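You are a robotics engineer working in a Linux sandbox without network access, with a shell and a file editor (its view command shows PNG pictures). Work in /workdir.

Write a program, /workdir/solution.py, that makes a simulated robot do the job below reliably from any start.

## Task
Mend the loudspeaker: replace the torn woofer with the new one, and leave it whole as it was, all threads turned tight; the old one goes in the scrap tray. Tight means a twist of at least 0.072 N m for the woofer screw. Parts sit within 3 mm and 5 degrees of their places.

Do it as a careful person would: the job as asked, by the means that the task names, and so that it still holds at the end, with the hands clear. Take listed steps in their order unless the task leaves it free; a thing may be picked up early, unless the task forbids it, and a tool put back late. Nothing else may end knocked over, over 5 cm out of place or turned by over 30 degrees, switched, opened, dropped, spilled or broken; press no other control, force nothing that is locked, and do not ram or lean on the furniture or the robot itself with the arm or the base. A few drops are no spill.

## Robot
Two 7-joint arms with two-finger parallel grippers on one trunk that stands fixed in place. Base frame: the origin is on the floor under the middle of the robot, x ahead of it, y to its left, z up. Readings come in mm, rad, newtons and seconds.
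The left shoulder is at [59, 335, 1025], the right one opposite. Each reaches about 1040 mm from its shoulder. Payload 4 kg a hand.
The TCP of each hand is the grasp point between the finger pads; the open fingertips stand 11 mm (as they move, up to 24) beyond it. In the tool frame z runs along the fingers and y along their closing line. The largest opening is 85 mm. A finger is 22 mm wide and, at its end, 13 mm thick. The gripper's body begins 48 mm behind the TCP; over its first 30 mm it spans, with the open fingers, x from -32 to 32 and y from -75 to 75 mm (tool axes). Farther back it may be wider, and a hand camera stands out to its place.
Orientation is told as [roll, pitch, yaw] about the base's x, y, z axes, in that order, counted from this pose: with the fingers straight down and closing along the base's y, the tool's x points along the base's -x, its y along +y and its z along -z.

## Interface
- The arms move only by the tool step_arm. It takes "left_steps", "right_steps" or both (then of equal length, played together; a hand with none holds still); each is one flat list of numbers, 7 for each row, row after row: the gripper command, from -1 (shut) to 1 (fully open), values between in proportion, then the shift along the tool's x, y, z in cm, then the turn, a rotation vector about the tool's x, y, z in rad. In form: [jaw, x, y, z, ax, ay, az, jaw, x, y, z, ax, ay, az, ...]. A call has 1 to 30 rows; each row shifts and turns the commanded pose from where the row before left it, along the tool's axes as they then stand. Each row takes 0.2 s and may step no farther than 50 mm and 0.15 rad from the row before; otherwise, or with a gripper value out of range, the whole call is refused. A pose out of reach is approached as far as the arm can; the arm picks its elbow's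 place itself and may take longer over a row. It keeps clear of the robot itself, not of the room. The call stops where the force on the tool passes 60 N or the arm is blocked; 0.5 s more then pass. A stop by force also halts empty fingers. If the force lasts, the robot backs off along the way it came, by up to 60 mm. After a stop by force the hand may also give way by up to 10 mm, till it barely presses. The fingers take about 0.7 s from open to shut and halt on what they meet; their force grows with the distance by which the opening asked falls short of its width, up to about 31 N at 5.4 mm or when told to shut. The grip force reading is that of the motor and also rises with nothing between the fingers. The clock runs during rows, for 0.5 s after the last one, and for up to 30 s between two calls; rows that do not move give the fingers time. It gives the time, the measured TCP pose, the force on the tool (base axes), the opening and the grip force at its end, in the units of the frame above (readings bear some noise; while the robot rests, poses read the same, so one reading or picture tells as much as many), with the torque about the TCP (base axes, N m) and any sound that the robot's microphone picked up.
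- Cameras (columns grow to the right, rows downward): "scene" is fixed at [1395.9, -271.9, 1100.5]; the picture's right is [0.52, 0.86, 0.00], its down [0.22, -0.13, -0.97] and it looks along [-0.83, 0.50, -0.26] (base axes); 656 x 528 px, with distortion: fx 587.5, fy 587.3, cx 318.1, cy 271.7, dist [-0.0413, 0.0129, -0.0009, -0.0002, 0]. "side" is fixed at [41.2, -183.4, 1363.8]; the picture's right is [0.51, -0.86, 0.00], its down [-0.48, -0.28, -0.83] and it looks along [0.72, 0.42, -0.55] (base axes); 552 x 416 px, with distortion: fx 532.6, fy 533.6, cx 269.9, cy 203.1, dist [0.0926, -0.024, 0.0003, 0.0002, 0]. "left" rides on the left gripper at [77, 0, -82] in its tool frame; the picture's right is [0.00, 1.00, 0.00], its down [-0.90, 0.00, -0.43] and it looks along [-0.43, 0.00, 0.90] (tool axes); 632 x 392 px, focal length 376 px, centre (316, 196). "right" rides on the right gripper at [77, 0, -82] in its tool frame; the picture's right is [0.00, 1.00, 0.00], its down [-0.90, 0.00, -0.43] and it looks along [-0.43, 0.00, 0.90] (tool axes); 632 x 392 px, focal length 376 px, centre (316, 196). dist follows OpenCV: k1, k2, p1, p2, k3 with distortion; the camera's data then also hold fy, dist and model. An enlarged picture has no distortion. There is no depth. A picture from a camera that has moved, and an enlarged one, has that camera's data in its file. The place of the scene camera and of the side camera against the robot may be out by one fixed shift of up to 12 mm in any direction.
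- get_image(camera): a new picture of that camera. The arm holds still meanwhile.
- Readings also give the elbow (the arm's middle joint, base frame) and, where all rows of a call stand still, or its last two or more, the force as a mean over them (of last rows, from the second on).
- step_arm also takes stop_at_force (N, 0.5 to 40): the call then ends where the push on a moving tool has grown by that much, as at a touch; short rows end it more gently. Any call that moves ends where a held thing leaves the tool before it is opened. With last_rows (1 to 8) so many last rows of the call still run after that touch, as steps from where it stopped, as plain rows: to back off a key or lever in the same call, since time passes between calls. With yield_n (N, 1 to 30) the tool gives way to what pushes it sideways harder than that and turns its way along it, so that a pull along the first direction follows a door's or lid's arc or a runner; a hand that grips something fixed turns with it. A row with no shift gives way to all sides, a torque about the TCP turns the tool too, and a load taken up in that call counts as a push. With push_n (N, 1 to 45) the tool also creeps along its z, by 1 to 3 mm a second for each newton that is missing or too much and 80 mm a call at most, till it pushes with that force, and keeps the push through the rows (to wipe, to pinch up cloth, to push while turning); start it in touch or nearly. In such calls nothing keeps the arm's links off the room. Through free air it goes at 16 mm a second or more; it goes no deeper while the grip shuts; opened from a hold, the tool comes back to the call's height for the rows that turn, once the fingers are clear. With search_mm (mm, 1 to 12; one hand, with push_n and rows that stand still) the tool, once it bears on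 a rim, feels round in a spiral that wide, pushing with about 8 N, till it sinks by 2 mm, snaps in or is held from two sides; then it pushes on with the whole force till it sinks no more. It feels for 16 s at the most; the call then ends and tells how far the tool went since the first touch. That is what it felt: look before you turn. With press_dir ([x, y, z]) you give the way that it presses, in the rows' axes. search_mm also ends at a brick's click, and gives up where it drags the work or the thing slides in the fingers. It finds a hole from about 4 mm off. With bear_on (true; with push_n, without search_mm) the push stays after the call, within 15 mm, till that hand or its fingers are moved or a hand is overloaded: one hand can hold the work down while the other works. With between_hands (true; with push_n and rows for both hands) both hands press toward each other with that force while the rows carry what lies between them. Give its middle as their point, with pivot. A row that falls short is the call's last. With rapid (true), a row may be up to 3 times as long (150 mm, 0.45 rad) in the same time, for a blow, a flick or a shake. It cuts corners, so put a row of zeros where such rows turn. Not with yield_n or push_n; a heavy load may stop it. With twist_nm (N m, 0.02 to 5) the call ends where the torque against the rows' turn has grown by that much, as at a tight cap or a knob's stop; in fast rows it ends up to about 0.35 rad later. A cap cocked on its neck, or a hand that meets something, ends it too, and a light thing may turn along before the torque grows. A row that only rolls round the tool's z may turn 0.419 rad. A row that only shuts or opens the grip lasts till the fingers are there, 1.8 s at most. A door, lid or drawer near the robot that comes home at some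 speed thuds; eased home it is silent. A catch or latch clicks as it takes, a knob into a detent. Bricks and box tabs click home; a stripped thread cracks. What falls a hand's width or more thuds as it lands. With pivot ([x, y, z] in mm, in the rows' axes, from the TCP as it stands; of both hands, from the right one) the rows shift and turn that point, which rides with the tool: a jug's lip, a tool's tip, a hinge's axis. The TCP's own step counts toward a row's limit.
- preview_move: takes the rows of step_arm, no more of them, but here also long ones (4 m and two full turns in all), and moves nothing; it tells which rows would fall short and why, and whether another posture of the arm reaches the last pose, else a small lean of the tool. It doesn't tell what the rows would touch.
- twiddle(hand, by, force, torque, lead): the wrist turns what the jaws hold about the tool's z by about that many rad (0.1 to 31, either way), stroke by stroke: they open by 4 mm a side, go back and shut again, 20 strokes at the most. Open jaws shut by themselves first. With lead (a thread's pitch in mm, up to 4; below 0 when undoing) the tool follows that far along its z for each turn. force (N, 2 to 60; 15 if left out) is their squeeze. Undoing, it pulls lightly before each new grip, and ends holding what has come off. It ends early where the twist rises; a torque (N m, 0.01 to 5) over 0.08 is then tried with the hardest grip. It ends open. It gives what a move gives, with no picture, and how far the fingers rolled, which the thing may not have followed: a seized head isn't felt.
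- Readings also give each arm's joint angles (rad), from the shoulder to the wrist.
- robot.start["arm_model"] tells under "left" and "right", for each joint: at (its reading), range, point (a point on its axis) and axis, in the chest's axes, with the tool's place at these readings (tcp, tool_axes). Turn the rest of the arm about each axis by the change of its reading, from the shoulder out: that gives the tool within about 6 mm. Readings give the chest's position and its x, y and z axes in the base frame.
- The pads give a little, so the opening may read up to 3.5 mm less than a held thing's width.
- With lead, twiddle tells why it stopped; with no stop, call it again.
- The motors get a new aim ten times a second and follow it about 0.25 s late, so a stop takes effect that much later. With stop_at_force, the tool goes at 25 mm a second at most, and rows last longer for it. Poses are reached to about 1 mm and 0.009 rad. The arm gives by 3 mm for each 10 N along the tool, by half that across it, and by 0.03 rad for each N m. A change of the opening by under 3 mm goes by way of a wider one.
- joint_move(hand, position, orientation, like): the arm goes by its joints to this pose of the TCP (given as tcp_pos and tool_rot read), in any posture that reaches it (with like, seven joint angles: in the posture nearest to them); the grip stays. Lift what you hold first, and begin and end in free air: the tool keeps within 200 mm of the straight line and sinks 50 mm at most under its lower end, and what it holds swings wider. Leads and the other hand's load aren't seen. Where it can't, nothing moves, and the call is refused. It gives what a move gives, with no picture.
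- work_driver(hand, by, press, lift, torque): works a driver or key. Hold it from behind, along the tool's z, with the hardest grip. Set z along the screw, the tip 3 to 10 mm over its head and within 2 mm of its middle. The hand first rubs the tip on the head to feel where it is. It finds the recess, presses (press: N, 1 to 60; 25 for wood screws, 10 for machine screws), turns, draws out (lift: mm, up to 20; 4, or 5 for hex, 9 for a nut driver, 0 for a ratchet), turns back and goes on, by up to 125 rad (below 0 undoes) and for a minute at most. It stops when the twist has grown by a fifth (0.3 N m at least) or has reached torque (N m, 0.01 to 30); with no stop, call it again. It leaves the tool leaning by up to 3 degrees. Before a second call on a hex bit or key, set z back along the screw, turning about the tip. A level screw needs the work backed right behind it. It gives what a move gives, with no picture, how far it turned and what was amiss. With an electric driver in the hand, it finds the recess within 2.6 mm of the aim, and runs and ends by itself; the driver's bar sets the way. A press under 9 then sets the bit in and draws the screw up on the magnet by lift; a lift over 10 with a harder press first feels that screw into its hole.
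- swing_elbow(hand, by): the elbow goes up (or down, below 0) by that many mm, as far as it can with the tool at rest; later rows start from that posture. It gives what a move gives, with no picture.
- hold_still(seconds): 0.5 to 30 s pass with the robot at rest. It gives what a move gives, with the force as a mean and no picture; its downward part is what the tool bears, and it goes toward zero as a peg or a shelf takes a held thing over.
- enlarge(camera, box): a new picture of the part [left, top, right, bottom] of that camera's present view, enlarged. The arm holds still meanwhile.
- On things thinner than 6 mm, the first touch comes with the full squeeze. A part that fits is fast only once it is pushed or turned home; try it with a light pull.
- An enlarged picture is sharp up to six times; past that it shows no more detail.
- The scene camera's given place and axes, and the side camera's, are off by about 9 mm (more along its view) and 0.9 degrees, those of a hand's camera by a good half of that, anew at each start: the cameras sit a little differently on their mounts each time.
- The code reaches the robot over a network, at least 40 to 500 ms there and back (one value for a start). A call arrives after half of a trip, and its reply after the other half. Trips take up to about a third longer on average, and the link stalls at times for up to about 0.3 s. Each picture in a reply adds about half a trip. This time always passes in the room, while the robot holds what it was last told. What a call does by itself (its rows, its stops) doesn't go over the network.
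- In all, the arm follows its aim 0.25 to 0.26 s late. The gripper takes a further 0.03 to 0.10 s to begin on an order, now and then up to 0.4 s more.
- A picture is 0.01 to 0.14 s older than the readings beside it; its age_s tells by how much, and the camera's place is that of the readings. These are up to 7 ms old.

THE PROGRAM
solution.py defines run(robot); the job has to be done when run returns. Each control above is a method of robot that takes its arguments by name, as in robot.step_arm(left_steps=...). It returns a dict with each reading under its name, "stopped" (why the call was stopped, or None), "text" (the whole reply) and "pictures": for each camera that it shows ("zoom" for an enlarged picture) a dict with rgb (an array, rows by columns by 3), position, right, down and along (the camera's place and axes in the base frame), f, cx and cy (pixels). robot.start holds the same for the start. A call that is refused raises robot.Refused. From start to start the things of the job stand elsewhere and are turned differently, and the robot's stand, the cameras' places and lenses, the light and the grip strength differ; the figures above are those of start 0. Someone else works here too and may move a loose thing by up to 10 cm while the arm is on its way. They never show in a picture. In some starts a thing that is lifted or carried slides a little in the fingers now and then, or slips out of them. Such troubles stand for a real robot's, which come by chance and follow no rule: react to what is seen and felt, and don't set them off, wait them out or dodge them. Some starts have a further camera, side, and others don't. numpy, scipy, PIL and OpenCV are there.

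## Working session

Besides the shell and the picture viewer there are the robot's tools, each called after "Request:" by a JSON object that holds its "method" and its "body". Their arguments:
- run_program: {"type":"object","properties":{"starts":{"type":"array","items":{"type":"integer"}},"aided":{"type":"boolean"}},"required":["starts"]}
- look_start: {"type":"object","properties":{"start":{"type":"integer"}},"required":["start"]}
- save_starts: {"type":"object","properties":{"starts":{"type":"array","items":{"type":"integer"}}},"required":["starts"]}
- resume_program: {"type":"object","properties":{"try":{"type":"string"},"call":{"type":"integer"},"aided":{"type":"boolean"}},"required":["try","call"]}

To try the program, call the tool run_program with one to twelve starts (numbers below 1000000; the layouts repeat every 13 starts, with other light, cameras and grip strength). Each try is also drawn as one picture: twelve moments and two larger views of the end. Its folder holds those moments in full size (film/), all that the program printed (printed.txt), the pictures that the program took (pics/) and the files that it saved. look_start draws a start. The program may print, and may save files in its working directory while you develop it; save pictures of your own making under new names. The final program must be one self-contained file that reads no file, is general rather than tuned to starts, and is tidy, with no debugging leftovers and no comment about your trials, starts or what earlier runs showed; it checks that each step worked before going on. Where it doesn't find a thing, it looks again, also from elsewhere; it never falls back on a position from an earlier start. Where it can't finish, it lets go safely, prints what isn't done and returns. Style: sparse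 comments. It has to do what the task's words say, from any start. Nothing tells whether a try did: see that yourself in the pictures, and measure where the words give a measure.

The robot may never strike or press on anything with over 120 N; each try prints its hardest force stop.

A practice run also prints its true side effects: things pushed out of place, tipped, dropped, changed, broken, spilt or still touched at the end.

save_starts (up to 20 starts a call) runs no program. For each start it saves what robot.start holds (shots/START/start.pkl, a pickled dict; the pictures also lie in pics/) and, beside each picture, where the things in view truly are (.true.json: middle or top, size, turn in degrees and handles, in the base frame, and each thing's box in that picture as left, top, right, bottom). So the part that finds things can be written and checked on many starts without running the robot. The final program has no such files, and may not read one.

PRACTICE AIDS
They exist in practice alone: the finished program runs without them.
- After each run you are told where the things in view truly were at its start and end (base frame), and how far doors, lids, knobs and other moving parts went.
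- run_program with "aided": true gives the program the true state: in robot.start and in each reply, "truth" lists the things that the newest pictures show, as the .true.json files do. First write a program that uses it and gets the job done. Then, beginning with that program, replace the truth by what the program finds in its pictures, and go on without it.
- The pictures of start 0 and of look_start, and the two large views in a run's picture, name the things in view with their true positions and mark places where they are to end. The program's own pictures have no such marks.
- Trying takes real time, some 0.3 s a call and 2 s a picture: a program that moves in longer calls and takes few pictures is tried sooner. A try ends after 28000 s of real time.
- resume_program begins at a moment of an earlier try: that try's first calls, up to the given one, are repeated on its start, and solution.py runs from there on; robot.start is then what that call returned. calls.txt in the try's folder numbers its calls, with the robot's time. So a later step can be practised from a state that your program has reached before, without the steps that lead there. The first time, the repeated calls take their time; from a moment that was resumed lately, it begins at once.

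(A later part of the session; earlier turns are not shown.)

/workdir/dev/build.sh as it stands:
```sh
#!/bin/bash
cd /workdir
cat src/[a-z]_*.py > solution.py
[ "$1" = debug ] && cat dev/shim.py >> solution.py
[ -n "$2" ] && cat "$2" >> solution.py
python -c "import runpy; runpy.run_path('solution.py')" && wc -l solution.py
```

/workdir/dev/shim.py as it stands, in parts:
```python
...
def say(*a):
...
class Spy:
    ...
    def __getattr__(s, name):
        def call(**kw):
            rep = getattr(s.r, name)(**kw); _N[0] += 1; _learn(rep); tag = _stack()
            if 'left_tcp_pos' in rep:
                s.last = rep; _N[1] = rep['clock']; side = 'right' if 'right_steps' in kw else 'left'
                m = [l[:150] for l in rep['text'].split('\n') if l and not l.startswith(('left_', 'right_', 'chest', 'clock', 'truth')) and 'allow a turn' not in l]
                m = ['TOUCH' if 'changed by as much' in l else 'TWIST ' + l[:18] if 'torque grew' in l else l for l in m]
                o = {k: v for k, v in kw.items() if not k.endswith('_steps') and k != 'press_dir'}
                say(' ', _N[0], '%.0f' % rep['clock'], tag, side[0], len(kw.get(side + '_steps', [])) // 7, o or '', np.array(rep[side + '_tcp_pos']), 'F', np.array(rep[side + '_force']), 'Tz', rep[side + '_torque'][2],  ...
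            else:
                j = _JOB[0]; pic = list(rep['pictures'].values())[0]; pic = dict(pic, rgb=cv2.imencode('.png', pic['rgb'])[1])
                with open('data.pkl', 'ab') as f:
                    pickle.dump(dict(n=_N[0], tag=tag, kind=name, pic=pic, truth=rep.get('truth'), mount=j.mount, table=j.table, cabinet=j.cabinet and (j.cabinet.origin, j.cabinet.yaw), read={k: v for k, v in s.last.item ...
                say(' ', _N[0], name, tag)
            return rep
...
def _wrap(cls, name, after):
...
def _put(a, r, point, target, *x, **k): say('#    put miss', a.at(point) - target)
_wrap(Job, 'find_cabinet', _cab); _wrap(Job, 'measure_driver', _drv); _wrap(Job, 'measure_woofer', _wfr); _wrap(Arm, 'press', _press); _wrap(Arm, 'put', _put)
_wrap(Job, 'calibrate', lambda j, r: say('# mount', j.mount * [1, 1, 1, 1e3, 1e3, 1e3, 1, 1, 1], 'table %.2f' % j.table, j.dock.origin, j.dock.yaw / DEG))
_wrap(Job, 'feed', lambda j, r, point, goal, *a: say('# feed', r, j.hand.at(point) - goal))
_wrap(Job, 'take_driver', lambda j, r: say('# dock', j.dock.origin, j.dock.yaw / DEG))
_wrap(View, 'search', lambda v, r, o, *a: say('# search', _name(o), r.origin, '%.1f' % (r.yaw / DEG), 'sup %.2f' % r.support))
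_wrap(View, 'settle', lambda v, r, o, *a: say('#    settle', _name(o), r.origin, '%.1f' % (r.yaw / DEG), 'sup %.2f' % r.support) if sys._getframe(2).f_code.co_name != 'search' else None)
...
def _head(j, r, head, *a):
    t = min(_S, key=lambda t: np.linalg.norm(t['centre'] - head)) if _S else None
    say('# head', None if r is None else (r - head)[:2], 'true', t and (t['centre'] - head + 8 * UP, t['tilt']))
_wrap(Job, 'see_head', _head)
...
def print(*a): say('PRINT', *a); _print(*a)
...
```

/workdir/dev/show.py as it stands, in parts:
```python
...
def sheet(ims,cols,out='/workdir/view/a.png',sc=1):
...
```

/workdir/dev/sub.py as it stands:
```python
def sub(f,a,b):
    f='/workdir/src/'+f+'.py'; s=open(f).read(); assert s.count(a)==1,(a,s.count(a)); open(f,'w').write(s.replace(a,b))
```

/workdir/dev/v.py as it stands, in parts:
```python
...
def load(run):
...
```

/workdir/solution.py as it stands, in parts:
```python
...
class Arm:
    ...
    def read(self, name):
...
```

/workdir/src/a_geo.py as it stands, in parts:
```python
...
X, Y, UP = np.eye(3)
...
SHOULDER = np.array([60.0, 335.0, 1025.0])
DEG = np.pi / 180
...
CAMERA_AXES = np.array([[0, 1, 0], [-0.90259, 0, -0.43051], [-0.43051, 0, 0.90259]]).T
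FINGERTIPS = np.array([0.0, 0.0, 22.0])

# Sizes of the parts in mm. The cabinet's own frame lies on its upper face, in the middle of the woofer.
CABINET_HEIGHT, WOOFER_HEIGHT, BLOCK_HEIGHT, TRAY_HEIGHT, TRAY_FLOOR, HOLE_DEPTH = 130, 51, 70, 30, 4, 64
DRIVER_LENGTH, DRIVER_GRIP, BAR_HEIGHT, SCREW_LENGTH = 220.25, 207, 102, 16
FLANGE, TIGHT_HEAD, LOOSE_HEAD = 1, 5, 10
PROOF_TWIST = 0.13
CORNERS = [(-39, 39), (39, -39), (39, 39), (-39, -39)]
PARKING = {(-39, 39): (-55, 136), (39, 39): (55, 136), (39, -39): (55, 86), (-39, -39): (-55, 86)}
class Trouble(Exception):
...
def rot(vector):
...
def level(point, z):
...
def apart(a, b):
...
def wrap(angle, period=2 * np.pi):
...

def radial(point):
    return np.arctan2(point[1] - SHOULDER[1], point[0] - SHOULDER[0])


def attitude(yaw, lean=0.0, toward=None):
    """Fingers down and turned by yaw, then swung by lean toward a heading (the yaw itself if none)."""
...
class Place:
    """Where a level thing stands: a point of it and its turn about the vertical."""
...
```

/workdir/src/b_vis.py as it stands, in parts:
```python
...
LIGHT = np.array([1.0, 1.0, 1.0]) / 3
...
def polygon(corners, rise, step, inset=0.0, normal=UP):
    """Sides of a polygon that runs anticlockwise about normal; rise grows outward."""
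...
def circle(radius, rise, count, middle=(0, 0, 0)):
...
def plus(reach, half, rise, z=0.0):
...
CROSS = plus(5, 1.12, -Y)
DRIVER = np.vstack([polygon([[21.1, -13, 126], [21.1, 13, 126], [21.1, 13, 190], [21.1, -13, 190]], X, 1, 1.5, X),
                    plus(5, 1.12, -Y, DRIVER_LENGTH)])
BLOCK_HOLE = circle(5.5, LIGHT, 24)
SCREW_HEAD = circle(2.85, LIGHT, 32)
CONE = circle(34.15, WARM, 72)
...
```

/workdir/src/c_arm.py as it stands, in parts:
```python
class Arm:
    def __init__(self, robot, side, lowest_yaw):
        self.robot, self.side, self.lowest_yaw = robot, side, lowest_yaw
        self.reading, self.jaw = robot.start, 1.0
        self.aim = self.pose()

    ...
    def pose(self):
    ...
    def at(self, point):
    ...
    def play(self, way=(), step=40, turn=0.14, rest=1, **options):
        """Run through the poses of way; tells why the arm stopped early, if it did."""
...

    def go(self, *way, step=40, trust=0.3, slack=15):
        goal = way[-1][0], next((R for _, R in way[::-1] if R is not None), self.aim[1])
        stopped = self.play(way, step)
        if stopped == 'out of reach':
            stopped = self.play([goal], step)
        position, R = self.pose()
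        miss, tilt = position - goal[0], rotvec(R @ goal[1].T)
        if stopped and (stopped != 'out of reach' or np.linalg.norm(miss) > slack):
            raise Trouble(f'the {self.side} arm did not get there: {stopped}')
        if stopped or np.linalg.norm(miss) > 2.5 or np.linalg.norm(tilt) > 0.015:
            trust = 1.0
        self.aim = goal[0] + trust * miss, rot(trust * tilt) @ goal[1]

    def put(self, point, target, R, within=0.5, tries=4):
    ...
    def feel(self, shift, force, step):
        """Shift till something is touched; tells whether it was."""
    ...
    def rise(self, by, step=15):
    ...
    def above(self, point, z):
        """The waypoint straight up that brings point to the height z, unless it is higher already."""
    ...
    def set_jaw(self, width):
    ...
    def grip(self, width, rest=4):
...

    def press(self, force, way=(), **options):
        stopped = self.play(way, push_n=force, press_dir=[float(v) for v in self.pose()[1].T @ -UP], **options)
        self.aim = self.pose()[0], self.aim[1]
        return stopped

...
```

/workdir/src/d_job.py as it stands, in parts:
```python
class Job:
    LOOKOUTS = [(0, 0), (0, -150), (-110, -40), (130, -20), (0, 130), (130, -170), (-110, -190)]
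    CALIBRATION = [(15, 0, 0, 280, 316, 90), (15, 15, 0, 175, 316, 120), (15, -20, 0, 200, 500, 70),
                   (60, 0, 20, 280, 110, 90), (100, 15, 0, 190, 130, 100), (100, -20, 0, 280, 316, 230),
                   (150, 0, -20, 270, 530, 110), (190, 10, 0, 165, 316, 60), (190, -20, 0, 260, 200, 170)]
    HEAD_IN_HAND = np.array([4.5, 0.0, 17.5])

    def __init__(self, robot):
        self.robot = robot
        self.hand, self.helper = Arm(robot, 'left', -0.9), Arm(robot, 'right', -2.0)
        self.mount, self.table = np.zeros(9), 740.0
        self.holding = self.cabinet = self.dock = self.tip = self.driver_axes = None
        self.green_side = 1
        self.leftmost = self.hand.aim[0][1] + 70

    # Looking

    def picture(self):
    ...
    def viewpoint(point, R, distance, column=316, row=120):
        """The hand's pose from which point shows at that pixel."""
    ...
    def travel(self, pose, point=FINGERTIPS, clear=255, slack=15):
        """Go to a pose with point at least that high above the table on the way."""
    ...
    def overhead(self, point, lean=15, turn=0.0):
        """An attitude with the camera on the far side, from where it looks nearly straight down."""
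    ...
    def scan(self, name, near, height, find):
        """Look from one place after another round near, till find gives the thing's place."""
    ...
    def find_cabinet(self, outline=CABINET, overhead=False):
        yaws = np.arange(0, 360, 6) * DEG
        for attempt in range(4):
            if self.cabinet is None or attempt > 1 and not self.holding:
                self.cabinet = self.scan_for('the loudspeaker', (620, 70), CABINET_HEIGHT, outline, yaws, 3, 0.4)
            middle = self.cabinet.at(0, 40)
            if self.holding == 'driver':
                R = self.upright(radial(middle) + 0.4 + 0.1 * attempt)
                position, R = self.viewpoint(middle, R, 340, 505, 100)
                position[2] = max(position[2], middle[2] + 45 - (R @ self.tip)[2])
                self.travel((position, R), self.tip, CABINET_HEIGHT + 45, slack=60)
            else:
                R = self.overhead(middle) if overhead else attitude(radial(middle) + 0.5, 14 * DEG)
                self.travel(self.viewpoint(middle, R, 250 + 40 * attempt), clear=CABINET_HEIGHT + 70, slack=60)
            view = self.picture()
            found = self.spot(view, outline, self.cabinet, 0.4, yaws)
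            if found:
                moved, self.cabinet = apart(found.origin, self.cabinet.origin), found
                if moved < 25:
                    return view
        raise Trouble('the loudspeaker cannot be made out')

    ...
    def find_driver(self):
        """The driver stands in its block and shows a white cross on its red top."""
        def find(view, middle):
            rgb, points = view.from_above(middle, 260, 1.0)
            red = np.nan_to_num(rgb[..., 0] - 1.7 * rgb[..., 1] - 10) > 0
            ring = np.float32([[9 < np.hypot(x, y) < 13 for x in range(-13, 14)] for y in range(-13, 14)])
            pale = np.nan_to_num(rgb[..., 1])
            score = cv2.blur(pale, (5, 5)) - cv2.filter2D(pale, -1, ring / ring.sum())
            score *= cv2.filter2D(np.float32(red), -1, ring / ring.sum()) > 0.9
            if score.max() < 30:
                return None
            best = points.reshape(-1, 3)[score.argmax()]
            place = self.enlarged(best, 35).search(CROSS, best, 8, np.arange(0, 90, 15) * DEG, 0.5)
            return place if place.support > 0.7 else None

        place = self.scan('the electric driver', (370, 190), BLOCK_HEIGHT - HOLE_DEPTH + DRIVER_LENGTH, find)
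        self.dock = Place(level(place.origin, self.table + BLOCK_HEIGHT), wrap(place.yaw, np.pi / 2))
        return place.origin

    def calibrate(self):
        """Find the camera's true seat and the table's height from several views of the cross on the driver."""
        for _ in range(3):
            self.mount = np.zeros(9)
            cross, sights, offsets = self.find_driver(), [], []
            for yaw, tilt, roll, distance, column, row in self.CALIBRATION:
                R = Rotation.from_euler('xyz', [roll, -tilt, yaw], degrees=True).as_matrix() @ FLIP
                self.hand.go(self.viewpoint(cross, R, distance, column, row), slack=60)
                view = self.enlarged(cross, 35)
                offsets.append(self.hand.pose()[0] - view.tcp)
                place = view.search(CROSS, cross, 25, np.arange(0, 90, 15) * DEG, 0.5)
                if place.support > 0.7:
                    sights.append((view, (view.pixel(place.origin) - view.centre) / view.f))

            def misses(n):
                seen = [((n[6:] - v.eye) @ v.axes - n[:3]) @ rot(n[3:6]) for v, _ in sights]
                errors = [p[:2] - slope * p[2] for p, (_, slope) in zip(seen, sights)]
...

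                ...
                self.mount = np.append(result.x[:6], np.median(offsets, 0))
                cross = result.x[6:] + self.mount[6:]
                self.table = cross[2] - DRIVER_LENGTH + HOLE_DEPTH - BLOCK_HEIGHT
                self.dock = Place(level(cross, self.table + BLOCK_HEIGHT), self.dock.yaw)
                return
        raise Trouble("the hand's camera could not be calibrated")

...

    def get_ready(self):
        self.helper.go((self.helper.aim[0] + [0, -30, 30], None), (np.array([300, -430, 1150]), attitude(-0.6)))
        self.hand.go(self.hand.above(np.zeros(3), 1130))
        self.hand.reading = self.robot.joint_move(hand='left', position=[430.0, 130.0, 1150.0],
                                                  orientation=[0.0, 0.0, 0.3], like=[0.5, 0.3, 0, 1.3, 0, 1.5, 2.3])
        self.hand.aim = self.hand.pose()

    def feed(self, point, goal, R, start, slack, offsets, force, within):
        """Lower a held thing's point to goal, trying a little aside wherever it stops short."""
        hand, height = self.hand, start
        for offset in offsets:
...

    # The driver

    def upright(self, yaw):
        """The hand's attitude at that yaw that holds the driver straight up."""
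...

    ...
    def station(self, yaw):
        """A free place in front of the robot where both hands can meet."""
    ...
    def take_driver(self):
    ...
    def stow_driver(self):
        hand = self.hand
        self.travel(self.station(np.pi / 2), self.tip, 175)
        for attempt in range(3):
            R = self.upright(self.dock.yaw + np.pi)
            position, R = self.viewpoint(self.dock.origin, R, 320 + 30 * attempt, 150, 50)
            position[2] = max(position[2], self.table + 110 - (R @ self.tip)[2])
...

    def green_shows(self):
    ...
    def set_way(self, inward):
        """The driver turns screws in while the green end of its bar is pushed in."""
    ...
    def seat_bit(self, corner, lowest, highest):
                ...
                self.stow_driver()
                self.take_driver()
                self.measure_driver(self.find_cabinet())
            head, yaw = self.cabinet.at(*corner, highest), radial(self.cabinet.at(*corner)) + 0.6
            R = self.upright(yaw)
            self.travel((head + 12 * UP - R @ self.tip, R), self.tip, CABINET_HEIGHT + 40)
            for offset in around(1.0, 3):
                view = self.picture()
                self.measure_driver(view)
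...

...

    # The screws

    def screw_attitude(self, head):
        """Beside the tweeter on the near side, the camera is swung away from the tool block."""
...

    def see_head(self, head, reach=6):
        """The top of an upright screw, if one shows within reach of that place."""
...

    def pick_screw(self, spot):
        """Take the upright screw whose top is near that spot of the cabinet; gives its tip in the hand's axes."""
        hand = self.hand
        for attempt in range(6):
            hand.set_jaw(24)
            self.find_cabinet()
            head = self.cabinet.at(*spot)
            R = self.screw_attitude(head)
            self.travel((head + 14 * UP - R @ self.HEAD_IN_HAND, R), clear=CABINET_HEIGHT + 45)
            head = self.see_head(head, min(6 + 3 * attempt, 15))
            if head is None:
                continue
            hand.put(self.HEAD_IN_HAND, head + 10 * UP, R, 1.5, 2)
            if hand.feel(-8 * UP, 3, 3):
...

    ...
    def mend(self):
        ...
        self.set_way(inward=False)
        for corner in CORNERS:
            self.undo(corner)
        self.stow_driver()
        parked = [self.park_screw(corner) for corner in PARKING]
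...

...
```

```bash
cd /workdir; stat -c '%y %n' runs/027_start1/* runs/027_start1/pics/* | sort | sed -n '1,3p;$p'; stat -c '%y %n' solution.py runs/026_start*/film.png; cat runs/027_start1/calls.txt | sed -n '40,48p' | cut -c1-250; cp -r src src_driver; python - <<'E'
exec(open('/workdir/dev/v.py').read())
L=load('027_start1')
sheet([np.array(e['pic']['rgb']) for e in L if e['n'] in (30,42,46,52)],2)
E
```

```text
1970-01-01 00:00:00.000000000 +0000 runs/027_start1/calls.txt
1970-01-01 00:00:00.000000000 +0000 runs/027_start1/film.png
1970-01-01 00:00:00.000000000 +0000 runs/027_start1/pics/000_left.json
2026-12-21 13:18:55.862592500 +0000 runs/027_start1/film
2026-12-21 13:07:46.902569445 +0000 solution.py
1970-01-01 00:00:00.000000000 +0000 runs/026_start46/film.png
1970-01-01 00:00:00.000000000 +0000 runs/026_start47/film.png
1970-01-01 00:00:00.000000000 +0000 runs/026_start48/film.png
1970-01-01 00:00:00.000000000 +0000 runs/026_start49/film.png
1970-01-01 00:00:00.000000000 +0000 runs/026_start50/film.png
1970-01-01 00:00:00.000000000 +0000 runs/026_start51/film.png
1970-01-01 00:00:00.000000000 +0000 runs/026_start52/film.png
1970-01-01 00:00:00.000000000 +0000 runs/026_start53/film.png
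1970-01-01 00:00:00.000000000 +0000 runs/026_start54/film.png
1970-01-01 00:00:00.000000000 +0000 runs/026_start55/film.png
1970-01-01 00:00:00.000000000 +0000 runs/026_start56/film.png
1970-01-01 00:00:00.000000000 +0000 runs/026_start58/film.png
40 52.5 s step_arm
41 80.3 s twiddle
42 80.4 s get_image
43 122.0 s twiddle
44 122.0 s get_image
45 188.6 s twiddle
46 188.7 s get_image
47 209.4 s twiddle
48 209.5 s get_image
```

View /workdir/view/a.png

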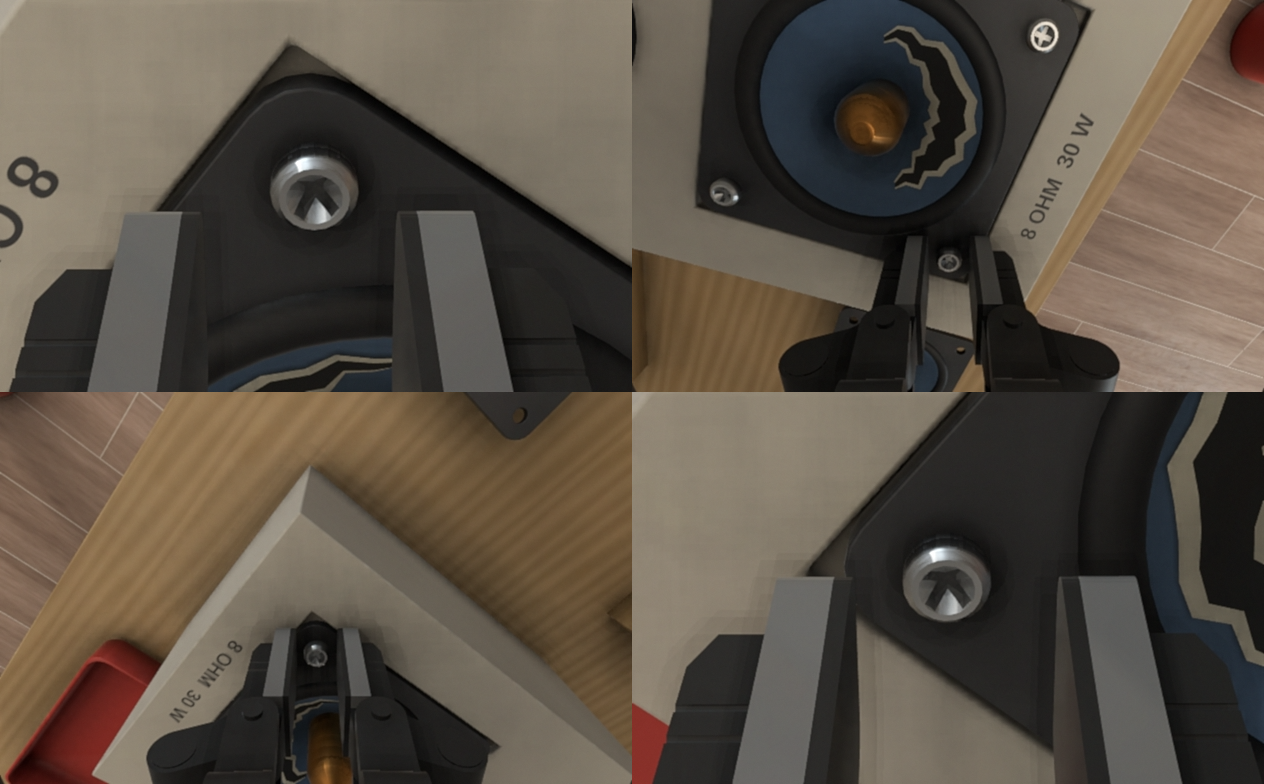

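```bash
cd /workdir; python - <<'E'
import re
exec(open('dev/sub.py').read())
f='src/d_job.py'; s=open(f).read()
a=s.index('    # The driver\n'); b=s.index('    # The screws\n'); s=s[:a]+s[b:]
open(f,'w').write(s)
sub('d_job','''        self.hand, self.helper = Arm(robot, 'left', -0.9), Arm(robot, 'right', -2.0)
''','''        self.hand, self.helper = Arm(robot, 'left', SHOULDER, -0.9), Arm(robot, 'right', SHOULDER * [1, -1, 1], -0.4)
''')
sub('d_job','''        self.holding = self.cabinet = self.dock = self.tip = self.driver_axes = None
        self.green_side = 1
''','''        self.holding = self.cabinet = None
''')
sub('d_job','''            if self.holding == 'driver':
                R = self.upright(radial(middle) + 0.4 + 0.1 * attempt)
                position, R = self.viewpoint(middle, R, 340, 505, 100)
                position[2] = max(position[2], middle[2] + 45 - (R @ self.tip)[2])
                self.travel((position, R), self.tip, CABINET_HEIGHT + 45, slack=60)
            else:
                R = self.overhead(middle) if overhead else attitude(radial(middle) + 0.5, 14 * DEG)
                self.travel(self.viewpoint(middle, R, 250 + 40 * attempt), clear=CABINET_HEIGHT + 70, slack=60)
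''','''            R = self.overhead(middle) if overhead else attitude(radial(middle) + 0.5, 14 * DEG)
            self.travel(self.viewpoint(middle, R, 250 + 40 * attempt), clear=CABINET_HEIGHT + 70, slack=60)
''')
sub('d_job','''        place = self.scan('the electric driver', (370, 190), BLOCK_HEIGHT - HOLE_DEPTH + DRIVER_LENGTH, find)
        self.dock = Place(level(place.origin, self.table + BLOCK_HEIGHT), wrap(place.yaw, np.pi / 2))
        return place.origin
''','''        return self.scan('the electric driver', (370, 190), DRIVER_HEIGHT, find).origin
''')
sub('d_job','''                cross = result.x[6:] + self.mount[6:]
                self.table = cross[2] - DRIVER_LENGTH + HOLE_DEPTH - BLOCK_HEIGHT
                self.dock = Place(level(cross, self.table + BLOCK_HEIGHT), self.dock.yaw)
''','''                self.table = result.x[8] + self.mount[8] - DRIVER_HEIGHT
''')
sub('d_job','''        self.helper.go((self.helper.aim[0] + [0, -30, 30], None), (np.array([300, -430, 1150]), attitude(-0.6)))
''','''        self.helper.go((self.helper.aim[0] + [0, -30, 30], None), self.HELPER_REST)
''')
sub('d_job','''    HEAD_IN_HAND = np.array([4.5, 0.0, 17.5])
''','''    HEAD_IN_HAND = np.array([4.5, 0.0, 17.5])
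    HELPER_REST = np.array([350.0, -430.0, 1150.0]), attitude(0.3)
    HAND_REST = np.array([430.0, 200.0, 1150.0]), attitude(0.3)
''')
sub('d_job','''    def pick_screw(self, spot):
        """Take the upright screw whose top is near that spot of the cabinet; gives its tip in the hand's axes."""
        hand = self.hand
        for attempt in range(6):
            hand.set_jaw(24)
            self.find_cabinet()
            head = self.cabinet.at(*spot)
            R = self.screw_attitude(head)
            self.travel((head + 14 * UP - R @ self.HEAD_IN_HAND, R), clear=CABINET_HEIGHT + 45)
            head = self.see_head(head, min(6 + 3 * attempt, 15))
            if head is None:
                continue
''','''    def look_at_screw(self, spot, reach):
        """Hover over that spot of the cabinet; gives the screw's top as it shows at the spot's height, or None."""
        self.hand.set_jaw(24)
        head = self.cabinet.at(*spot)
        R = self.screw_attitude(head)
        self.travel((head + 14 * UP - R @ self.HEAD_IN_HAND, R), clear=CABINET_HEIGHT + 45)
        return self.see_head(head, reach)

    def screw_stands(self, corner, height):
        """The screw's top, if it is at that height: seen at a slant, any other would show beside the hole."""
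        head = self.look_at_screw((*corner, height), 9)
        return head if head is not None and apart(head, self.cabinet.at(*corner)) < 2 else None

    def straddle(self, corner, height):
        """Set the open fingers of an upright hand round a screw; gives that arm and its two poses for strokes."""
        self.find_cabinet()
        head = self.screw_stands(corner, height)
        foot = level(self.cabinet.at(*corner) if head is None else head, self.cabinet.origin[2] + FLANGE)
        arm = min(self.hand, self.helper, key=lambda arm: max(UPRIGHT_REACH, apart(foot, arm.shoulder)))
        lean, toward = max(0.0, apart(foot, arm.shoulder) - UPRIGHT_REACH) / HAND_LENGTH, radial(foot, arm.shoulder)
        low, high = attitude(toward + 0.7, lean, toward), attitude(toward + 0.7 + STROKE, lean, toward)
        position = foot + 20 * lean * UP - 25 * low[:, 2]
        arm.set_jaw(20)
        if arm is self.helper:
            self.travel(self.HAND_REST)
            arm.go((position + 90 * UP, low))
        arm.put(np.zeros(3), position + 14 * UP, low, 1.0, 2)
        if arm.feel(-12 * UP, 4, 3):
            return self.withdraw(arm)
        arm.put(np.zeros(3), position, low, 0.4)
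        return arm, (position, low), (position + PITCH * STROKE / (2 * np.pi) * UP, high)

    def withdraw(self, arm):
        arm.grip(20, 1)
        arm.rise(25)
        if arm is self.helper:
            arm.go((arm.aim[0] + 70 * UP, None), self.HELPER_REST)

    def undo(self, corner, strokes):
        work = self.straddle(corner, TIGHT_HEAD)
        if work:
            arm, low, high = work
            for _ in range(strokes):
                if not arm.regrip(low):
                    break
                arm.play([high], turn=0.4, rest=0)
            self.withdraw(arm)

    def tighten(self, corner):
        """Run the screw down till the twist rises, then prove that twist in a slow stroke."""
        for _ in range(3):
            work, tight = self.straddle(corner, LOOSE_HEAD), False
            if not work:
                continue
            arm, low, high = work
            for _ in range(12):
                if not arm.regrip(high):
                    break
                if arm.twist(low, 0.4) and arm.regrip(low):
                    position, R = low
                    tight = arm.twist((position, R @ rot(0.45 * UP)), 0.03)
                    if tight:
                        break
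            self.withdraw(arm)
            if tight and self.screw_stands(corner, TIGHT_HEAD) is not None:
                return
        raise Trouble('a screw did not come tight')

    def pick_screw(self, spot):
        """Take the upright screw whose top is near that spot of the cabinet; gives its tip in the hand's axes."""
        hand = self.hand
        for attempt in range(6):
            self.find_cabinet()
            head = self.look_at_screw(spot, min(6 + 3 * attempt, 15))
            if head is None:
                continue
            R = self.screw_attitude(head)
''')
sub('d_job','''        self.take_driver()
        was_inward = not self.green_shows()
        self.set_way(inward=False)
        for corner in CORNERS:
            self.undo(corner)
        self.stow_driver()
''','''        for corner in CORNERS:
            self.undo(corner, 8)
''')
sub('d_job','''        self.take_driver()
        self.set_way(inward=True)
''','')
sub('d_job','''        self.travel(self.station(np.pi / 2), self.tip, 175)
        self.set_way(was_inward)
        self.stow_driver()
''','')
sub('a_geo','''CABINET_HEIGHT, WOOFER_HEIGHT, BLOCK_HEIGHT, TRAY_HEIGHT, TRAY_FLOOR, HOLE_DEPTH = 130, 51, 70, 30, 4, 64
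DRIVER_LENGTH, DRIVER_GRIP, BAR_HEIGHT, SCREW_LENGTH = 220.25, 207, 102, 16
FLANGE, TIGHT_HEAD, LOOSE_HEAD = 1, 5, 10
PROOF_TWIST = 0.13
''','''CABINET_HEIGHT, WOOFER_HEIGHT, DRIVER_HEIGHT, TRAY_HEIGHT, TRAY_FLOOR = 130, 51, 226.25, 30, 4
SCREW_LENGTH, PITCH, FLANGE, TIGHT_HEAD, LOOSE_HEAD = 16, 1.0, 1, 5, 10
PROOF_TWIST, STROKE = 0.11, 4.75
''')
sub('a_geo','''FINGERTIPS = np.array([0.0, 0.0, 22.0])
''','''FINGERTIPS = np.array([0.0, 0.0, 22.0])
UPRIGHT_REACH, HAND_LENGTH = 704, 330
''')
sub('a_geo','''def radial(point):
    return np.arctan2(point[1] - SHOULDER[1], point[0] - SHOULDER[0])''','''def radial(point, shoulder=SHOULDER):
    return np.arctan2(point[1] - shoulder[1], point[0] - shoulder[0])''')
sub('b_vis','''DRIVER = np.vstack([polygon([[21.1, -13, 126], [21.1, 13, 126], [21.1, 13, 190], [21.1, -13, 190]], X, 1, 1.5, X),
                    plus(5, 1.12, -Y, DRIVER_LENGTH)])
BLOCK_HOLE = circle(5.5, LIGHT, 24)
''','')
sub('c_arm','''    def __init__(self, robot, side, lowest_yaw):
        self.robot, self.side, self.lowest_yaw = robot, side, lowest_yaw''','''    def __init__(self, robot, side, shoulder, lowest_yaw):
        self.robot, self.side, self.shoulder, self.lowest_yaw = robot, side, shoulder, lowest_yaw''')
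s=open('src/c_arm.py').read(); a=s.index('    def press(self'); s=s[:a]+'''    def regrip(self, pose):
        """Open, roll to that pose and shut again; tells whether a screw's head is between the fingers."""
        self.grip(16, 1)
        self.go(pose, turn=0.4)
        return 7 < self.grip(0, 1) < 10.5

    def twist(self, pose, turn):
        """Roll to that pose; tells whether the twist of a tight screw came up on the way."""
        return 'torque' in (self.play([pose], turn=turn, rest=0, twist_nm=PROOF_TWIST) or '')


'''; open('src/c_arm.py','w').write(s)
sub('c_arm','''    def go(self, *way, step=40, trust=0.3, slack=15):''','''    def go(self, *way, step=40, turn=0.14, trust=0.3, slack=15):''')
sub('c_arm','stopped = self.play(way, step)\n','stopped = self.play(way, step, turn)\n')
s=open('dev/shim.py').read()
s=s.replace("_wrap(Job, 'measure_driver', _drv); ","").replace("_wrap(Arm, 'press', _press); ","").replace(", j.dock.origin, j.dock.yaw / DEG))\n_wrap(Job, 'feed'","))\n_wrap(Job, 'feed'").replace("_wrap(Job, 'take_driver', lambda j, r: say('# dock', j.dock.origin, j.dock.yaw / DEG))\n","")
s=s.replace("side = 'right' if 'right_steps' in kw else 'left'","side = 'right' if 'right_steps' in kw else 'left'")
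s=s.replace("'w', rep[side + '_width'], ","'w', rep[side + '_width'], 'j %.2f %.2f' % tuple(rep[side + '_joint angles'][3::3]), ")
s=s.replace("t and (t['centre'] - head + 8 * UP, t['tilt']))","t and (t['centre'] - head + 8 * UP, t['tilt'], t['yaw']))")
open('dev/shim.py','w').write(s)
E
cat > dev/x1.py <<'E'

def mend(s):
    s.get_ready(); s.calibrate(); s.find_cabinet(); hand = s.hand
    def scr(head):
        s.picture(); t = min(_S, key=lambda t: np.linalg.norm(t['centre'] - head)); say('# screw', t['centre'], t['yaw'], t['tilt'])
    def torque(arm):
        arm.play(rest=4); say('# TORQUE', arm.read('torque'), arm.read('gripper_force'))
    for corner in ((39, -39),):
        arm, low, high = s.straddle(corner, TIGHT_HEAD)
        p, R = low
        arm.regrip(low)
        for k in range(1, 5):
            arm.play([(p, R @ rot(-0.1 * k * UP))], turn=0.03); torque(arm)
        s.withdraw(arm)
        s.undo(corner, 8)
        say('# loose', s.screw_stands(corner, LOOSE_HEAD))
        s.tighten(corner)
        arm, low, high = s.straddle(corner, TIGHT_HEAD)
        p, R = low
        arm.regrip((p, R @ rot(-0.5 * UP)))
        for k in range(1, 5):
            arm.play([(p, R @ rot((0.2 * k - 0.5) * UP))], turn=0.03); torque(arm)
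        s.withdraw(arm)
        s.screw_stands(corner, TIGHT_HEAD)
Job.mend = mend
E
dev/build.sh debug dev/x1.py; python - <<'E'
import pickle,glob
for s in range(13):
    d=pickle.load(open(f'/workdir/shots/{s}/start.pkl','rb')); print(s,d['right_tool_rot'],d['right_tcp_pos'],d['right_joint angles'],d['chest position'])
E
```

```text
928 solution.py
0 [0.0, 0.0, 0.0] [439.8, -134.7, 1097.2] [0.089, 0.323, -0.555, 1.356, 0.168, 1.51, 2.512] [0.1, 0.0, 1024.8]
1 [0.0, 0.0, 0.0] [424.1, -177.9, 1139.2] [-0.115, 0.255, -0.693, 1.326, 0.162, 1.616, 2.587] [-0.1, -0.0, 1024.8]
2 [0.0, -0.002, -0.002] [491.4, -232.1, 1049.8] [-0.461, 0.564, -1.164, 1.426, 0.515, 1.482, 2.452] [0.1, 0.2, 1024.7]
3 [0.0, 0.0, 0.0] [432.1, -156.8, 1115.1] [-0.047, 0.297, -0.675, 1.354, 0.183, 1.555, 2.531] [0.2, 0.0, 1024.8]
4 [0.002, -0.002, 0.0] [430.8, -161.1, 1104.7] [-0.119, 0.305, -0.763, 1.395, 0.209, 1.524, 2.512] [0.0, 0.1, 1024.6]
5 [0.0, -0.002, -0.002] [447.8, -308.2, 1100.4] [-0.829, 0.529, -1.471, 1.456, 0.527, 1.618, 2.543] [0.1, 0.1, 1024.7]
6 [0.0, 0.0, 0.0] [444.5, -117.1, 1053.2] [0.04, 0.398, -0.693, 1.433, 0.255, 1.401, 2.403] [0.0, -0.1, 1024.8]
7 [0.0, 0.0, 0.0] [448.8, -101.0, 1079.0] [0.248, 0.368, -0.426, 1.332, 0.15, 1.473, 2.478] [-0.0, -0.0, 1024.9]
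8 [0.0, 0.0, -0.002] [364.0, -94.3, 1145.0] [0.616, 0.171, -0.051, 1.353, 0.009, 1.618, 2.475] [-0.0, -0.1, 1024.8]
9 [0.0, 0.0, 0.0] [451.2, -88.1, 1097.5] [0.311, 0.382, -0.379, 1.246, 0.138, 1.538, 2.471] [0.1, -0.1, 1024.9]
10 [0.0, 0.0, 0.0] [487.9, -239.4, 1069.2] [-0.471, 0.524, -1.138, 1.391, 0.471, 1.518, 2.505] [0.1, 0.0, 1024.7]
11 [0.002, -0.002, 0.0] [440.7, -131.6, 1072.1] [-0.017, 0.368, -0.73, 1.419, 0.244, 1.445, 2.435] [-0.1, 0.0, 1024.7]
12 [0.0, 0.0, 0.0] [374.8, -31.1, 1132.2] [0.745, 0.29, -0.016, 1.239, 0.003, 1.613, 2.381] [-0.1, 0.1, 1024.7]
```

```bash
cd /workdir; python - <<'E'
exec(open('dev/sub.py').read())
s=open('src/d_job.py').read(); a=s.index('    def get_ready'); b=s.index('    def feed(')
s=s[:a]+'''    def get_ready(self):
        """Both arms go to rest with their elbows up, the right one first."""
        for arm, (position, _), bearing in (self.helper, self.HELPER_REST, 0.3), (self.hand, self.HAND_REST, 0.35):
            arm.go(arm.above(np.zeros(3), 1130))
            arm.reading = self.robot.joint_move(hand=arm.side, position=position.tolist(), orientation=[0.0, 0.0, 0.3],
                                                like=[bearing, 0.3, 0, 1.3, 0, 1.5, 2.4])
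            arm.aim = arm.pose()

'''+s[b:]
open('src/d_job.py','w').write(s)
s=open('dev/shim.py').read()
s=s.replace("side = 'right' if 'right_steps' in kw else 'left'","side = 'right' if 'right_steps' in kw else kw.get('hand', 'left')")
open('dev/shim.py','w').write(s)
E
dev/build.sh debug dev/x1.py
```

```text
929 solution.py
```

Request:
{"method": "run_program", "body": {"starts": [68,75,76,71], "aided": true}}

```text
start 68: the program ran to its end; ended at 187 s after 111 calls; force stops 0; side effects: none; picture: runs/028_start68/film.png
truly, at the start (base frame, mm): spare loudspeaker middle [682.0, 142.0, 806.0], turned 0.0 degrees; new woofer middle [503.0, 65.0, 773.0], turned -152.0 degrees; woofer screw middle [643.0, 63.0, 867.0], turned 0.0 degrees; woofer screw middle [643.0, 141.0, 867.0], turned 0.0 degrees; woofer screw middle [721.0, 63.0, 867.0], turned 0.0 degrees; woofer screw middle [721.0, 141.0, 867.0], turned 0.0 degrees; torn woofer middle [682.0, 102.0, 853.0], turned 0.0 degrees; scrap tray top [885.0, 75.0, 744.0], turned 0.0 degrees; electric cross screwdriver middle [439.0, 231.0, 899.0], turned 22.0 degrees; cross screwdriver middle [517.0, 261.0, 841.0], turned 22.0 degrees; way bar (green end pushed in: it drives in; red: o middle [438.0, 236.0, 848.0], slid to -5.0 (shut -5.0, open 5.0); electric cross screwdriver shaft middle [439.0, 231.0, 795.0], turned to -0.0 degrees (shut 0.0, open 360.0); tool block middle [479.0, 246.0, 775.0], turned 22.0 degrees
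truly, at the end (base frame, mm): spare loudspeaker middle [682.0, 142.0, 806.0], turned 0.0 degrees; new woofer middle [503.0, 65.0, 773.0], turned -152.0 degrees; woofer screw middle [643.0, 63.0, 867.0], turned 0.0 degrees; woofer screw middle [643.0, 141.0, 867.0], turned 0.0 degrees; woofer screw middle [721.0, 63.0, 867.0], turned -8.0 degrees; woofer screw middle [721.0, 141.0, 867.0], turned 0.0 degrees; torn woofer middle [682.0, 102.0, 853.0], turned 0.0 degrees; scrap tray top [885.0, 75.0, 744.0], turned 0.0 degrees; scrap tray middle [885.0, 75.0, 755.0], turned 0.0 degrees; cross screwdriver middle [517.0, 261.0, 841.0], turned 22.0 degrees; screw stand middle [904.0, 243.0, 746.0], turned 24.0 degrees; electric cross screwdriver middle [439.0, 231.0, 899.0], turned 22.0 degrees; tool block middle [479.0, 246.0, 775.0], turned 22.0 degrees; leaflet middle [826.0, 439.0, 873.0], turned 6.0 degrees
truly, parts that move: way bar (green end pushed in: it drives in; red: o slides from -5 (shut) to 5 (open) mm: -5 at the start, -5 to -5 on the way, -5 at the end; electric cross screwdriver shaft turns from 0 (shut) to 360 (open) degrees: -0 at the start, -0 to -0 on the way, -0 at the end
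not done: a screw did not come tight

start 75: the program ran to its end; ended at 54 s after 36 calls; force stops 0; side effects: none; picture: runs/028_start75/film.png
truly, at the start (base frame, mm): spare loudspeaker middle [634.0, 25.0, 806.0], turned 10.0 degrees; new woofer middle [376.0, -28.0, 773.0], turned -70.0 degrees; woofer screw middle [610.0, -60.0, 867.0], turned 10.0 degrees; woofer screw middle [596.0, 17.0, 867.0], turned 10.0 degrees; woofer screw middle [687.0, -46.0, 867.0], turned 10.0 degrees; woofer screw middle [673.0, 31.0, 867.0], turned 10.0 degrees; torn woofer middle [641.0, -15.0, 853.0], turned 10.0 degrees; scrap tray top [835.0, -25.0, 744.0], turned 0.0 degrees; electric cross screwdriver middle [379.0, 178.0, 899.0], turned -16.0 degrees; cross screwdriver middle [459.0, 154.0, 841.0], turned -16.0 degrees; way bar (green end pushed in: it drives in; red: o middle [380.0, 183.0, 848.0], slid to -5.0 (shut -5.0, open 5.0); electric cross screwdriver shaft middle [379.0, 178.0, 795.0], turned to -0.0 degrees (shut 0.0, open 360.0); tool block middle [419.0, 166.0, 775.0], turned -16.0 degrees
truly, at the end (base frame, mm): spare loudspeaker middle [634.0, 25.0, 806.0], turned 10.0 degrees; new woofer middle [376.0, -28.0, 773.0], turned -70.0 degrees; woofer screw middle [610.0, -60.0, 867.0], turned 10.0 degrees; woofer screw middle [596.0, 17.0, 867.0], turned 10.0 degrees; woofer screw middle [687.0, -46.0, 867.0], turned 10.0 degrees; woofer screw middle [673.0, 31.0, 867.0], turned 10.0 degrees; torn woofer middle [641.0, -15.0, 853.0], turned 10.0 degrees; scrap tray top [835.0, -25.0, 744.0], turned 0.0 degrees; electric cross screwdriver middle [379.0, 178.0, 899.0], turned -16.0 degrees; cross screwdriver middle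 [459.0, 154.0, 841.0], turned -16.0 degrees; way bar (green end pushed in: it drives in; red: o middle [380.0, 183.0, 848.0], slid to -5.0 (shut -5.0, open 5.0); electric cross screwdriver shaft middle [379.0, 178.0, 795.0], turned to -0.0 degrees (shut 0.0, open 360.0); tool block middle [419.0, 166.0, 775.0], turned -16.0 degrees; scrap tray middle [835.0, -25.0, 755.0], turned 0.0 degrees
truly, parts that move: way bar (green end pushed in: it drives in; red: o slides from -5 (shut) to 5 (open) mm: -5 at the start, -5 to -5 on the way, -5 at the end; electric cross screwdriver shaft turns from 0 (shut) to 360 (open) degrees: -0 at the start, -0 to -0 on the way, -0 at the end
not done: the right arm did not get there: out of reach

start 76: the program ran to its end; ended at 54 s after 36 calls; force stops 0; side effects: none; picture: runs/028_start76/film.png
truly, at the start (base frame, mm): spare loudspeaker middle [646.0, 46.0, 806.0], turned 6.0 degrees; new woofer middle [379.0, -31.0, 773.0], turned 40.0 degrees; woofer screw middle [615.0, -37.0, 867.0], turned 6.0 degrees; woofer screw middle [607.0, 41.0, 867.0], turned 6.0 degrees; woofer screw middle [693.0, -28.0, 867.0], turned 6.0 degrees; woofer screw middle [685.0, 49.0, 867.0], turned 6.0 degrees; torn woofer middle [650.0, 6.0, 853.0], turned 6.0 degrees; scrap tray top [835.0, 25.0, 744.0], turned 0.0 degrees; cross screwdriver middle [426.0, 144.0, 841.0], turned 25.0 degrees; electric cross screwdriver middle [350.0, 110.0, 899.0], turned 25.0 degrees; way bar (green end pushed in: it drives in; red: o middle [348.0, 114.0, 848.0], slid to -5.0 (shut -5.0, open 5.0); tool block middle [389.0, 127.0, 775.0], turned 25.0 degrees; electric cross screwdriver shaft middle [351.0, 109.0, 795.0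], turned to -0.0 degrees (shut 0.0, open 360.0); leaflet middle [728.0, 390.0, 873.0], turned -18.0 degrees
truly, at the end (base frame, mm): spare loudspeaker middle [646.0, 46.0, 806.0], turned 6.0 degrees; new woofer middle [379.0, -31.0, 773.0], turned 40.0 degrees; woofer screw middle [615.0, -37.0, 867.0], turned 6.0 degrees; woofer screw middle [607.0, 41.0, 867.0], turned 6.0 degrees; woofer screw middle [693.0, -28.0, 867.0], turned 6.0 degrees; woofer screw middle [685.0, 49.0, 867.0], turned 6.0 degrees; torn woofer middle [650.0, 6.0, 853.0], turned 6.0 degrees; scrap tray top [835.0, 25.0, 744.0], turned 0.0 degrees; electric cross screwdriver middle [350.0, 110.0, 899.0], turned 25.0 degrees; cross screwdriver middle [426.0, 144.0, 841.0], turned 25.0 degrees; way bar (green end pushed in: it drives in; red: o middle [348.0, 114.0, 848.0], slid to -5.0 (shut -5.0, open 5.0); electric cross screwdriver shaft middle [351.0, 109.0, 795.0], turned to -0.0 degrees (shut 0.0, open 360.0); tool block middle [389.0, 127.0, 775.0], turned 25.0 degrees; scrap tray middle [835.0, 25.0, 755.0], turned 0.0 degrees
truly, parts that move: way bar (green end pushed in: it drives in; red: o slides from -5 (shut) to 5 (open) mm: -5 at the start, -5 to -5 on the way, -5 at the end; electric cross screwdriver shaft turns from 0 (shut) to 360 (open) degrees: -0 at the start, -0 to -0 on the way, -0 at the end
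not done: the right arm did not get there: out of reach

start 71: the program ran to its end; ended at 179 s after 114 calls; force stops 0; side effects: none; picture: runs/028_start71/film.png
truly, at the start (base frame, mm): spare loudspeaker middle [639.0, 80.0, 806.0], turned 0.0 degrees; new woofer middle [441.0, 21.0, 773.0], turned -177.0 degrees; woofer screw middle [600.0, 1.0, 867.0], turned 0.0 degrees; woofer screw middle [600.0, 79.0, 867.0], turned 0.0 degrees; woofer screw middle [678.0, 1.0, 867.0], turned 0.0 degrees; woofer screw middle [678.0, 79.0, 867.0], turned 0.0 degrees; torn woofer middle [639.0, 40.0, 853.0], turned 0.0 degrees; scrap tray top [835.0, 25.0, 744.0], turned 0.0 degrees; electric cross screwdriver middle [379.0, 214.0, 899.0], turned -16.0 degrees; cross screwdriver middle [459.0, 191.0, 841.0], turned -16.0 degrees; way bar (green end pushed in: it drives in; red: o middle [380.0, 219.0, 848.0], slid to -5.0 (shut -5.0, open 5.0); electric cross screwdriver shaft middle [378.0, 214.0, 795.0], turned to -0.0 degrees (shut 0.0, open 360.0); tool block middle [419.0, 202.0, 775.0], turned -16.0 degrees
truly, at the end (base frame, mm): spare loudspeaker middle [639.0, 80.0, 806.0], turned 0.0 degrees; new woofer middle [441.0, 21.0, 773.0], turned -177.0 degrees; woofer screw middle [600.0, 1.0, 867.0], turned 0.0 degrees; woofer screw middle [600.0, 79.0, 867.0], turned 0.0 degrees; woofer screw middle [678.0, 1.0, 867.0], turned 47.0 degrees; woofer screw middle [678.0, 79.0, 867.0], turned 0.0 degrees; torn woofer middle [639.0, 40.0, 853.0], turned 0.0 degrees; scrap tray top [835.0, 25.0, 744.0], turned 0.0 degrees; scrap tray middle [835.0, 25.0, 755.0], turned 0.0 degrees; cross screwdriver middle [459.0, 191.0, 841.0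], turned -16.0 degrees; screw stand middle [828.0, 234.0, 746.0], turned 18.0 degrees; tool block middle [419.0, 202.0, 775.0], turned -16.0 degrees; electric cross screwdriver middle [379.0, 214.0, 899.0], turned -16.0 degrees; way bar (green end pushed in: it drives in; red: o middle [380.0, 219.0, 848.0], slid to -5.0 (shut -5.0, open 5.0); electric cross screwdriver shaft middle [378.0, 214.0, 795.0], turned to -0.0 degrees (shut 0.0, open 360.0); leaflet middle [731.0, 419.0, 873.0], turned -9.0 degrees
truly, parts that move: way bar (green end pushed in: it drives in; red: o slides from -5 (shut) to 5 (open) mm: -5 at the start, -5 to -5 on the way, -5 at the end; electric cross screwdriver shaft turns from 0 (shut) to 360 (open) degrees: -0 at the start, -0 to -0 on the way, -0 at the end
not done: a screw did not come tight
```

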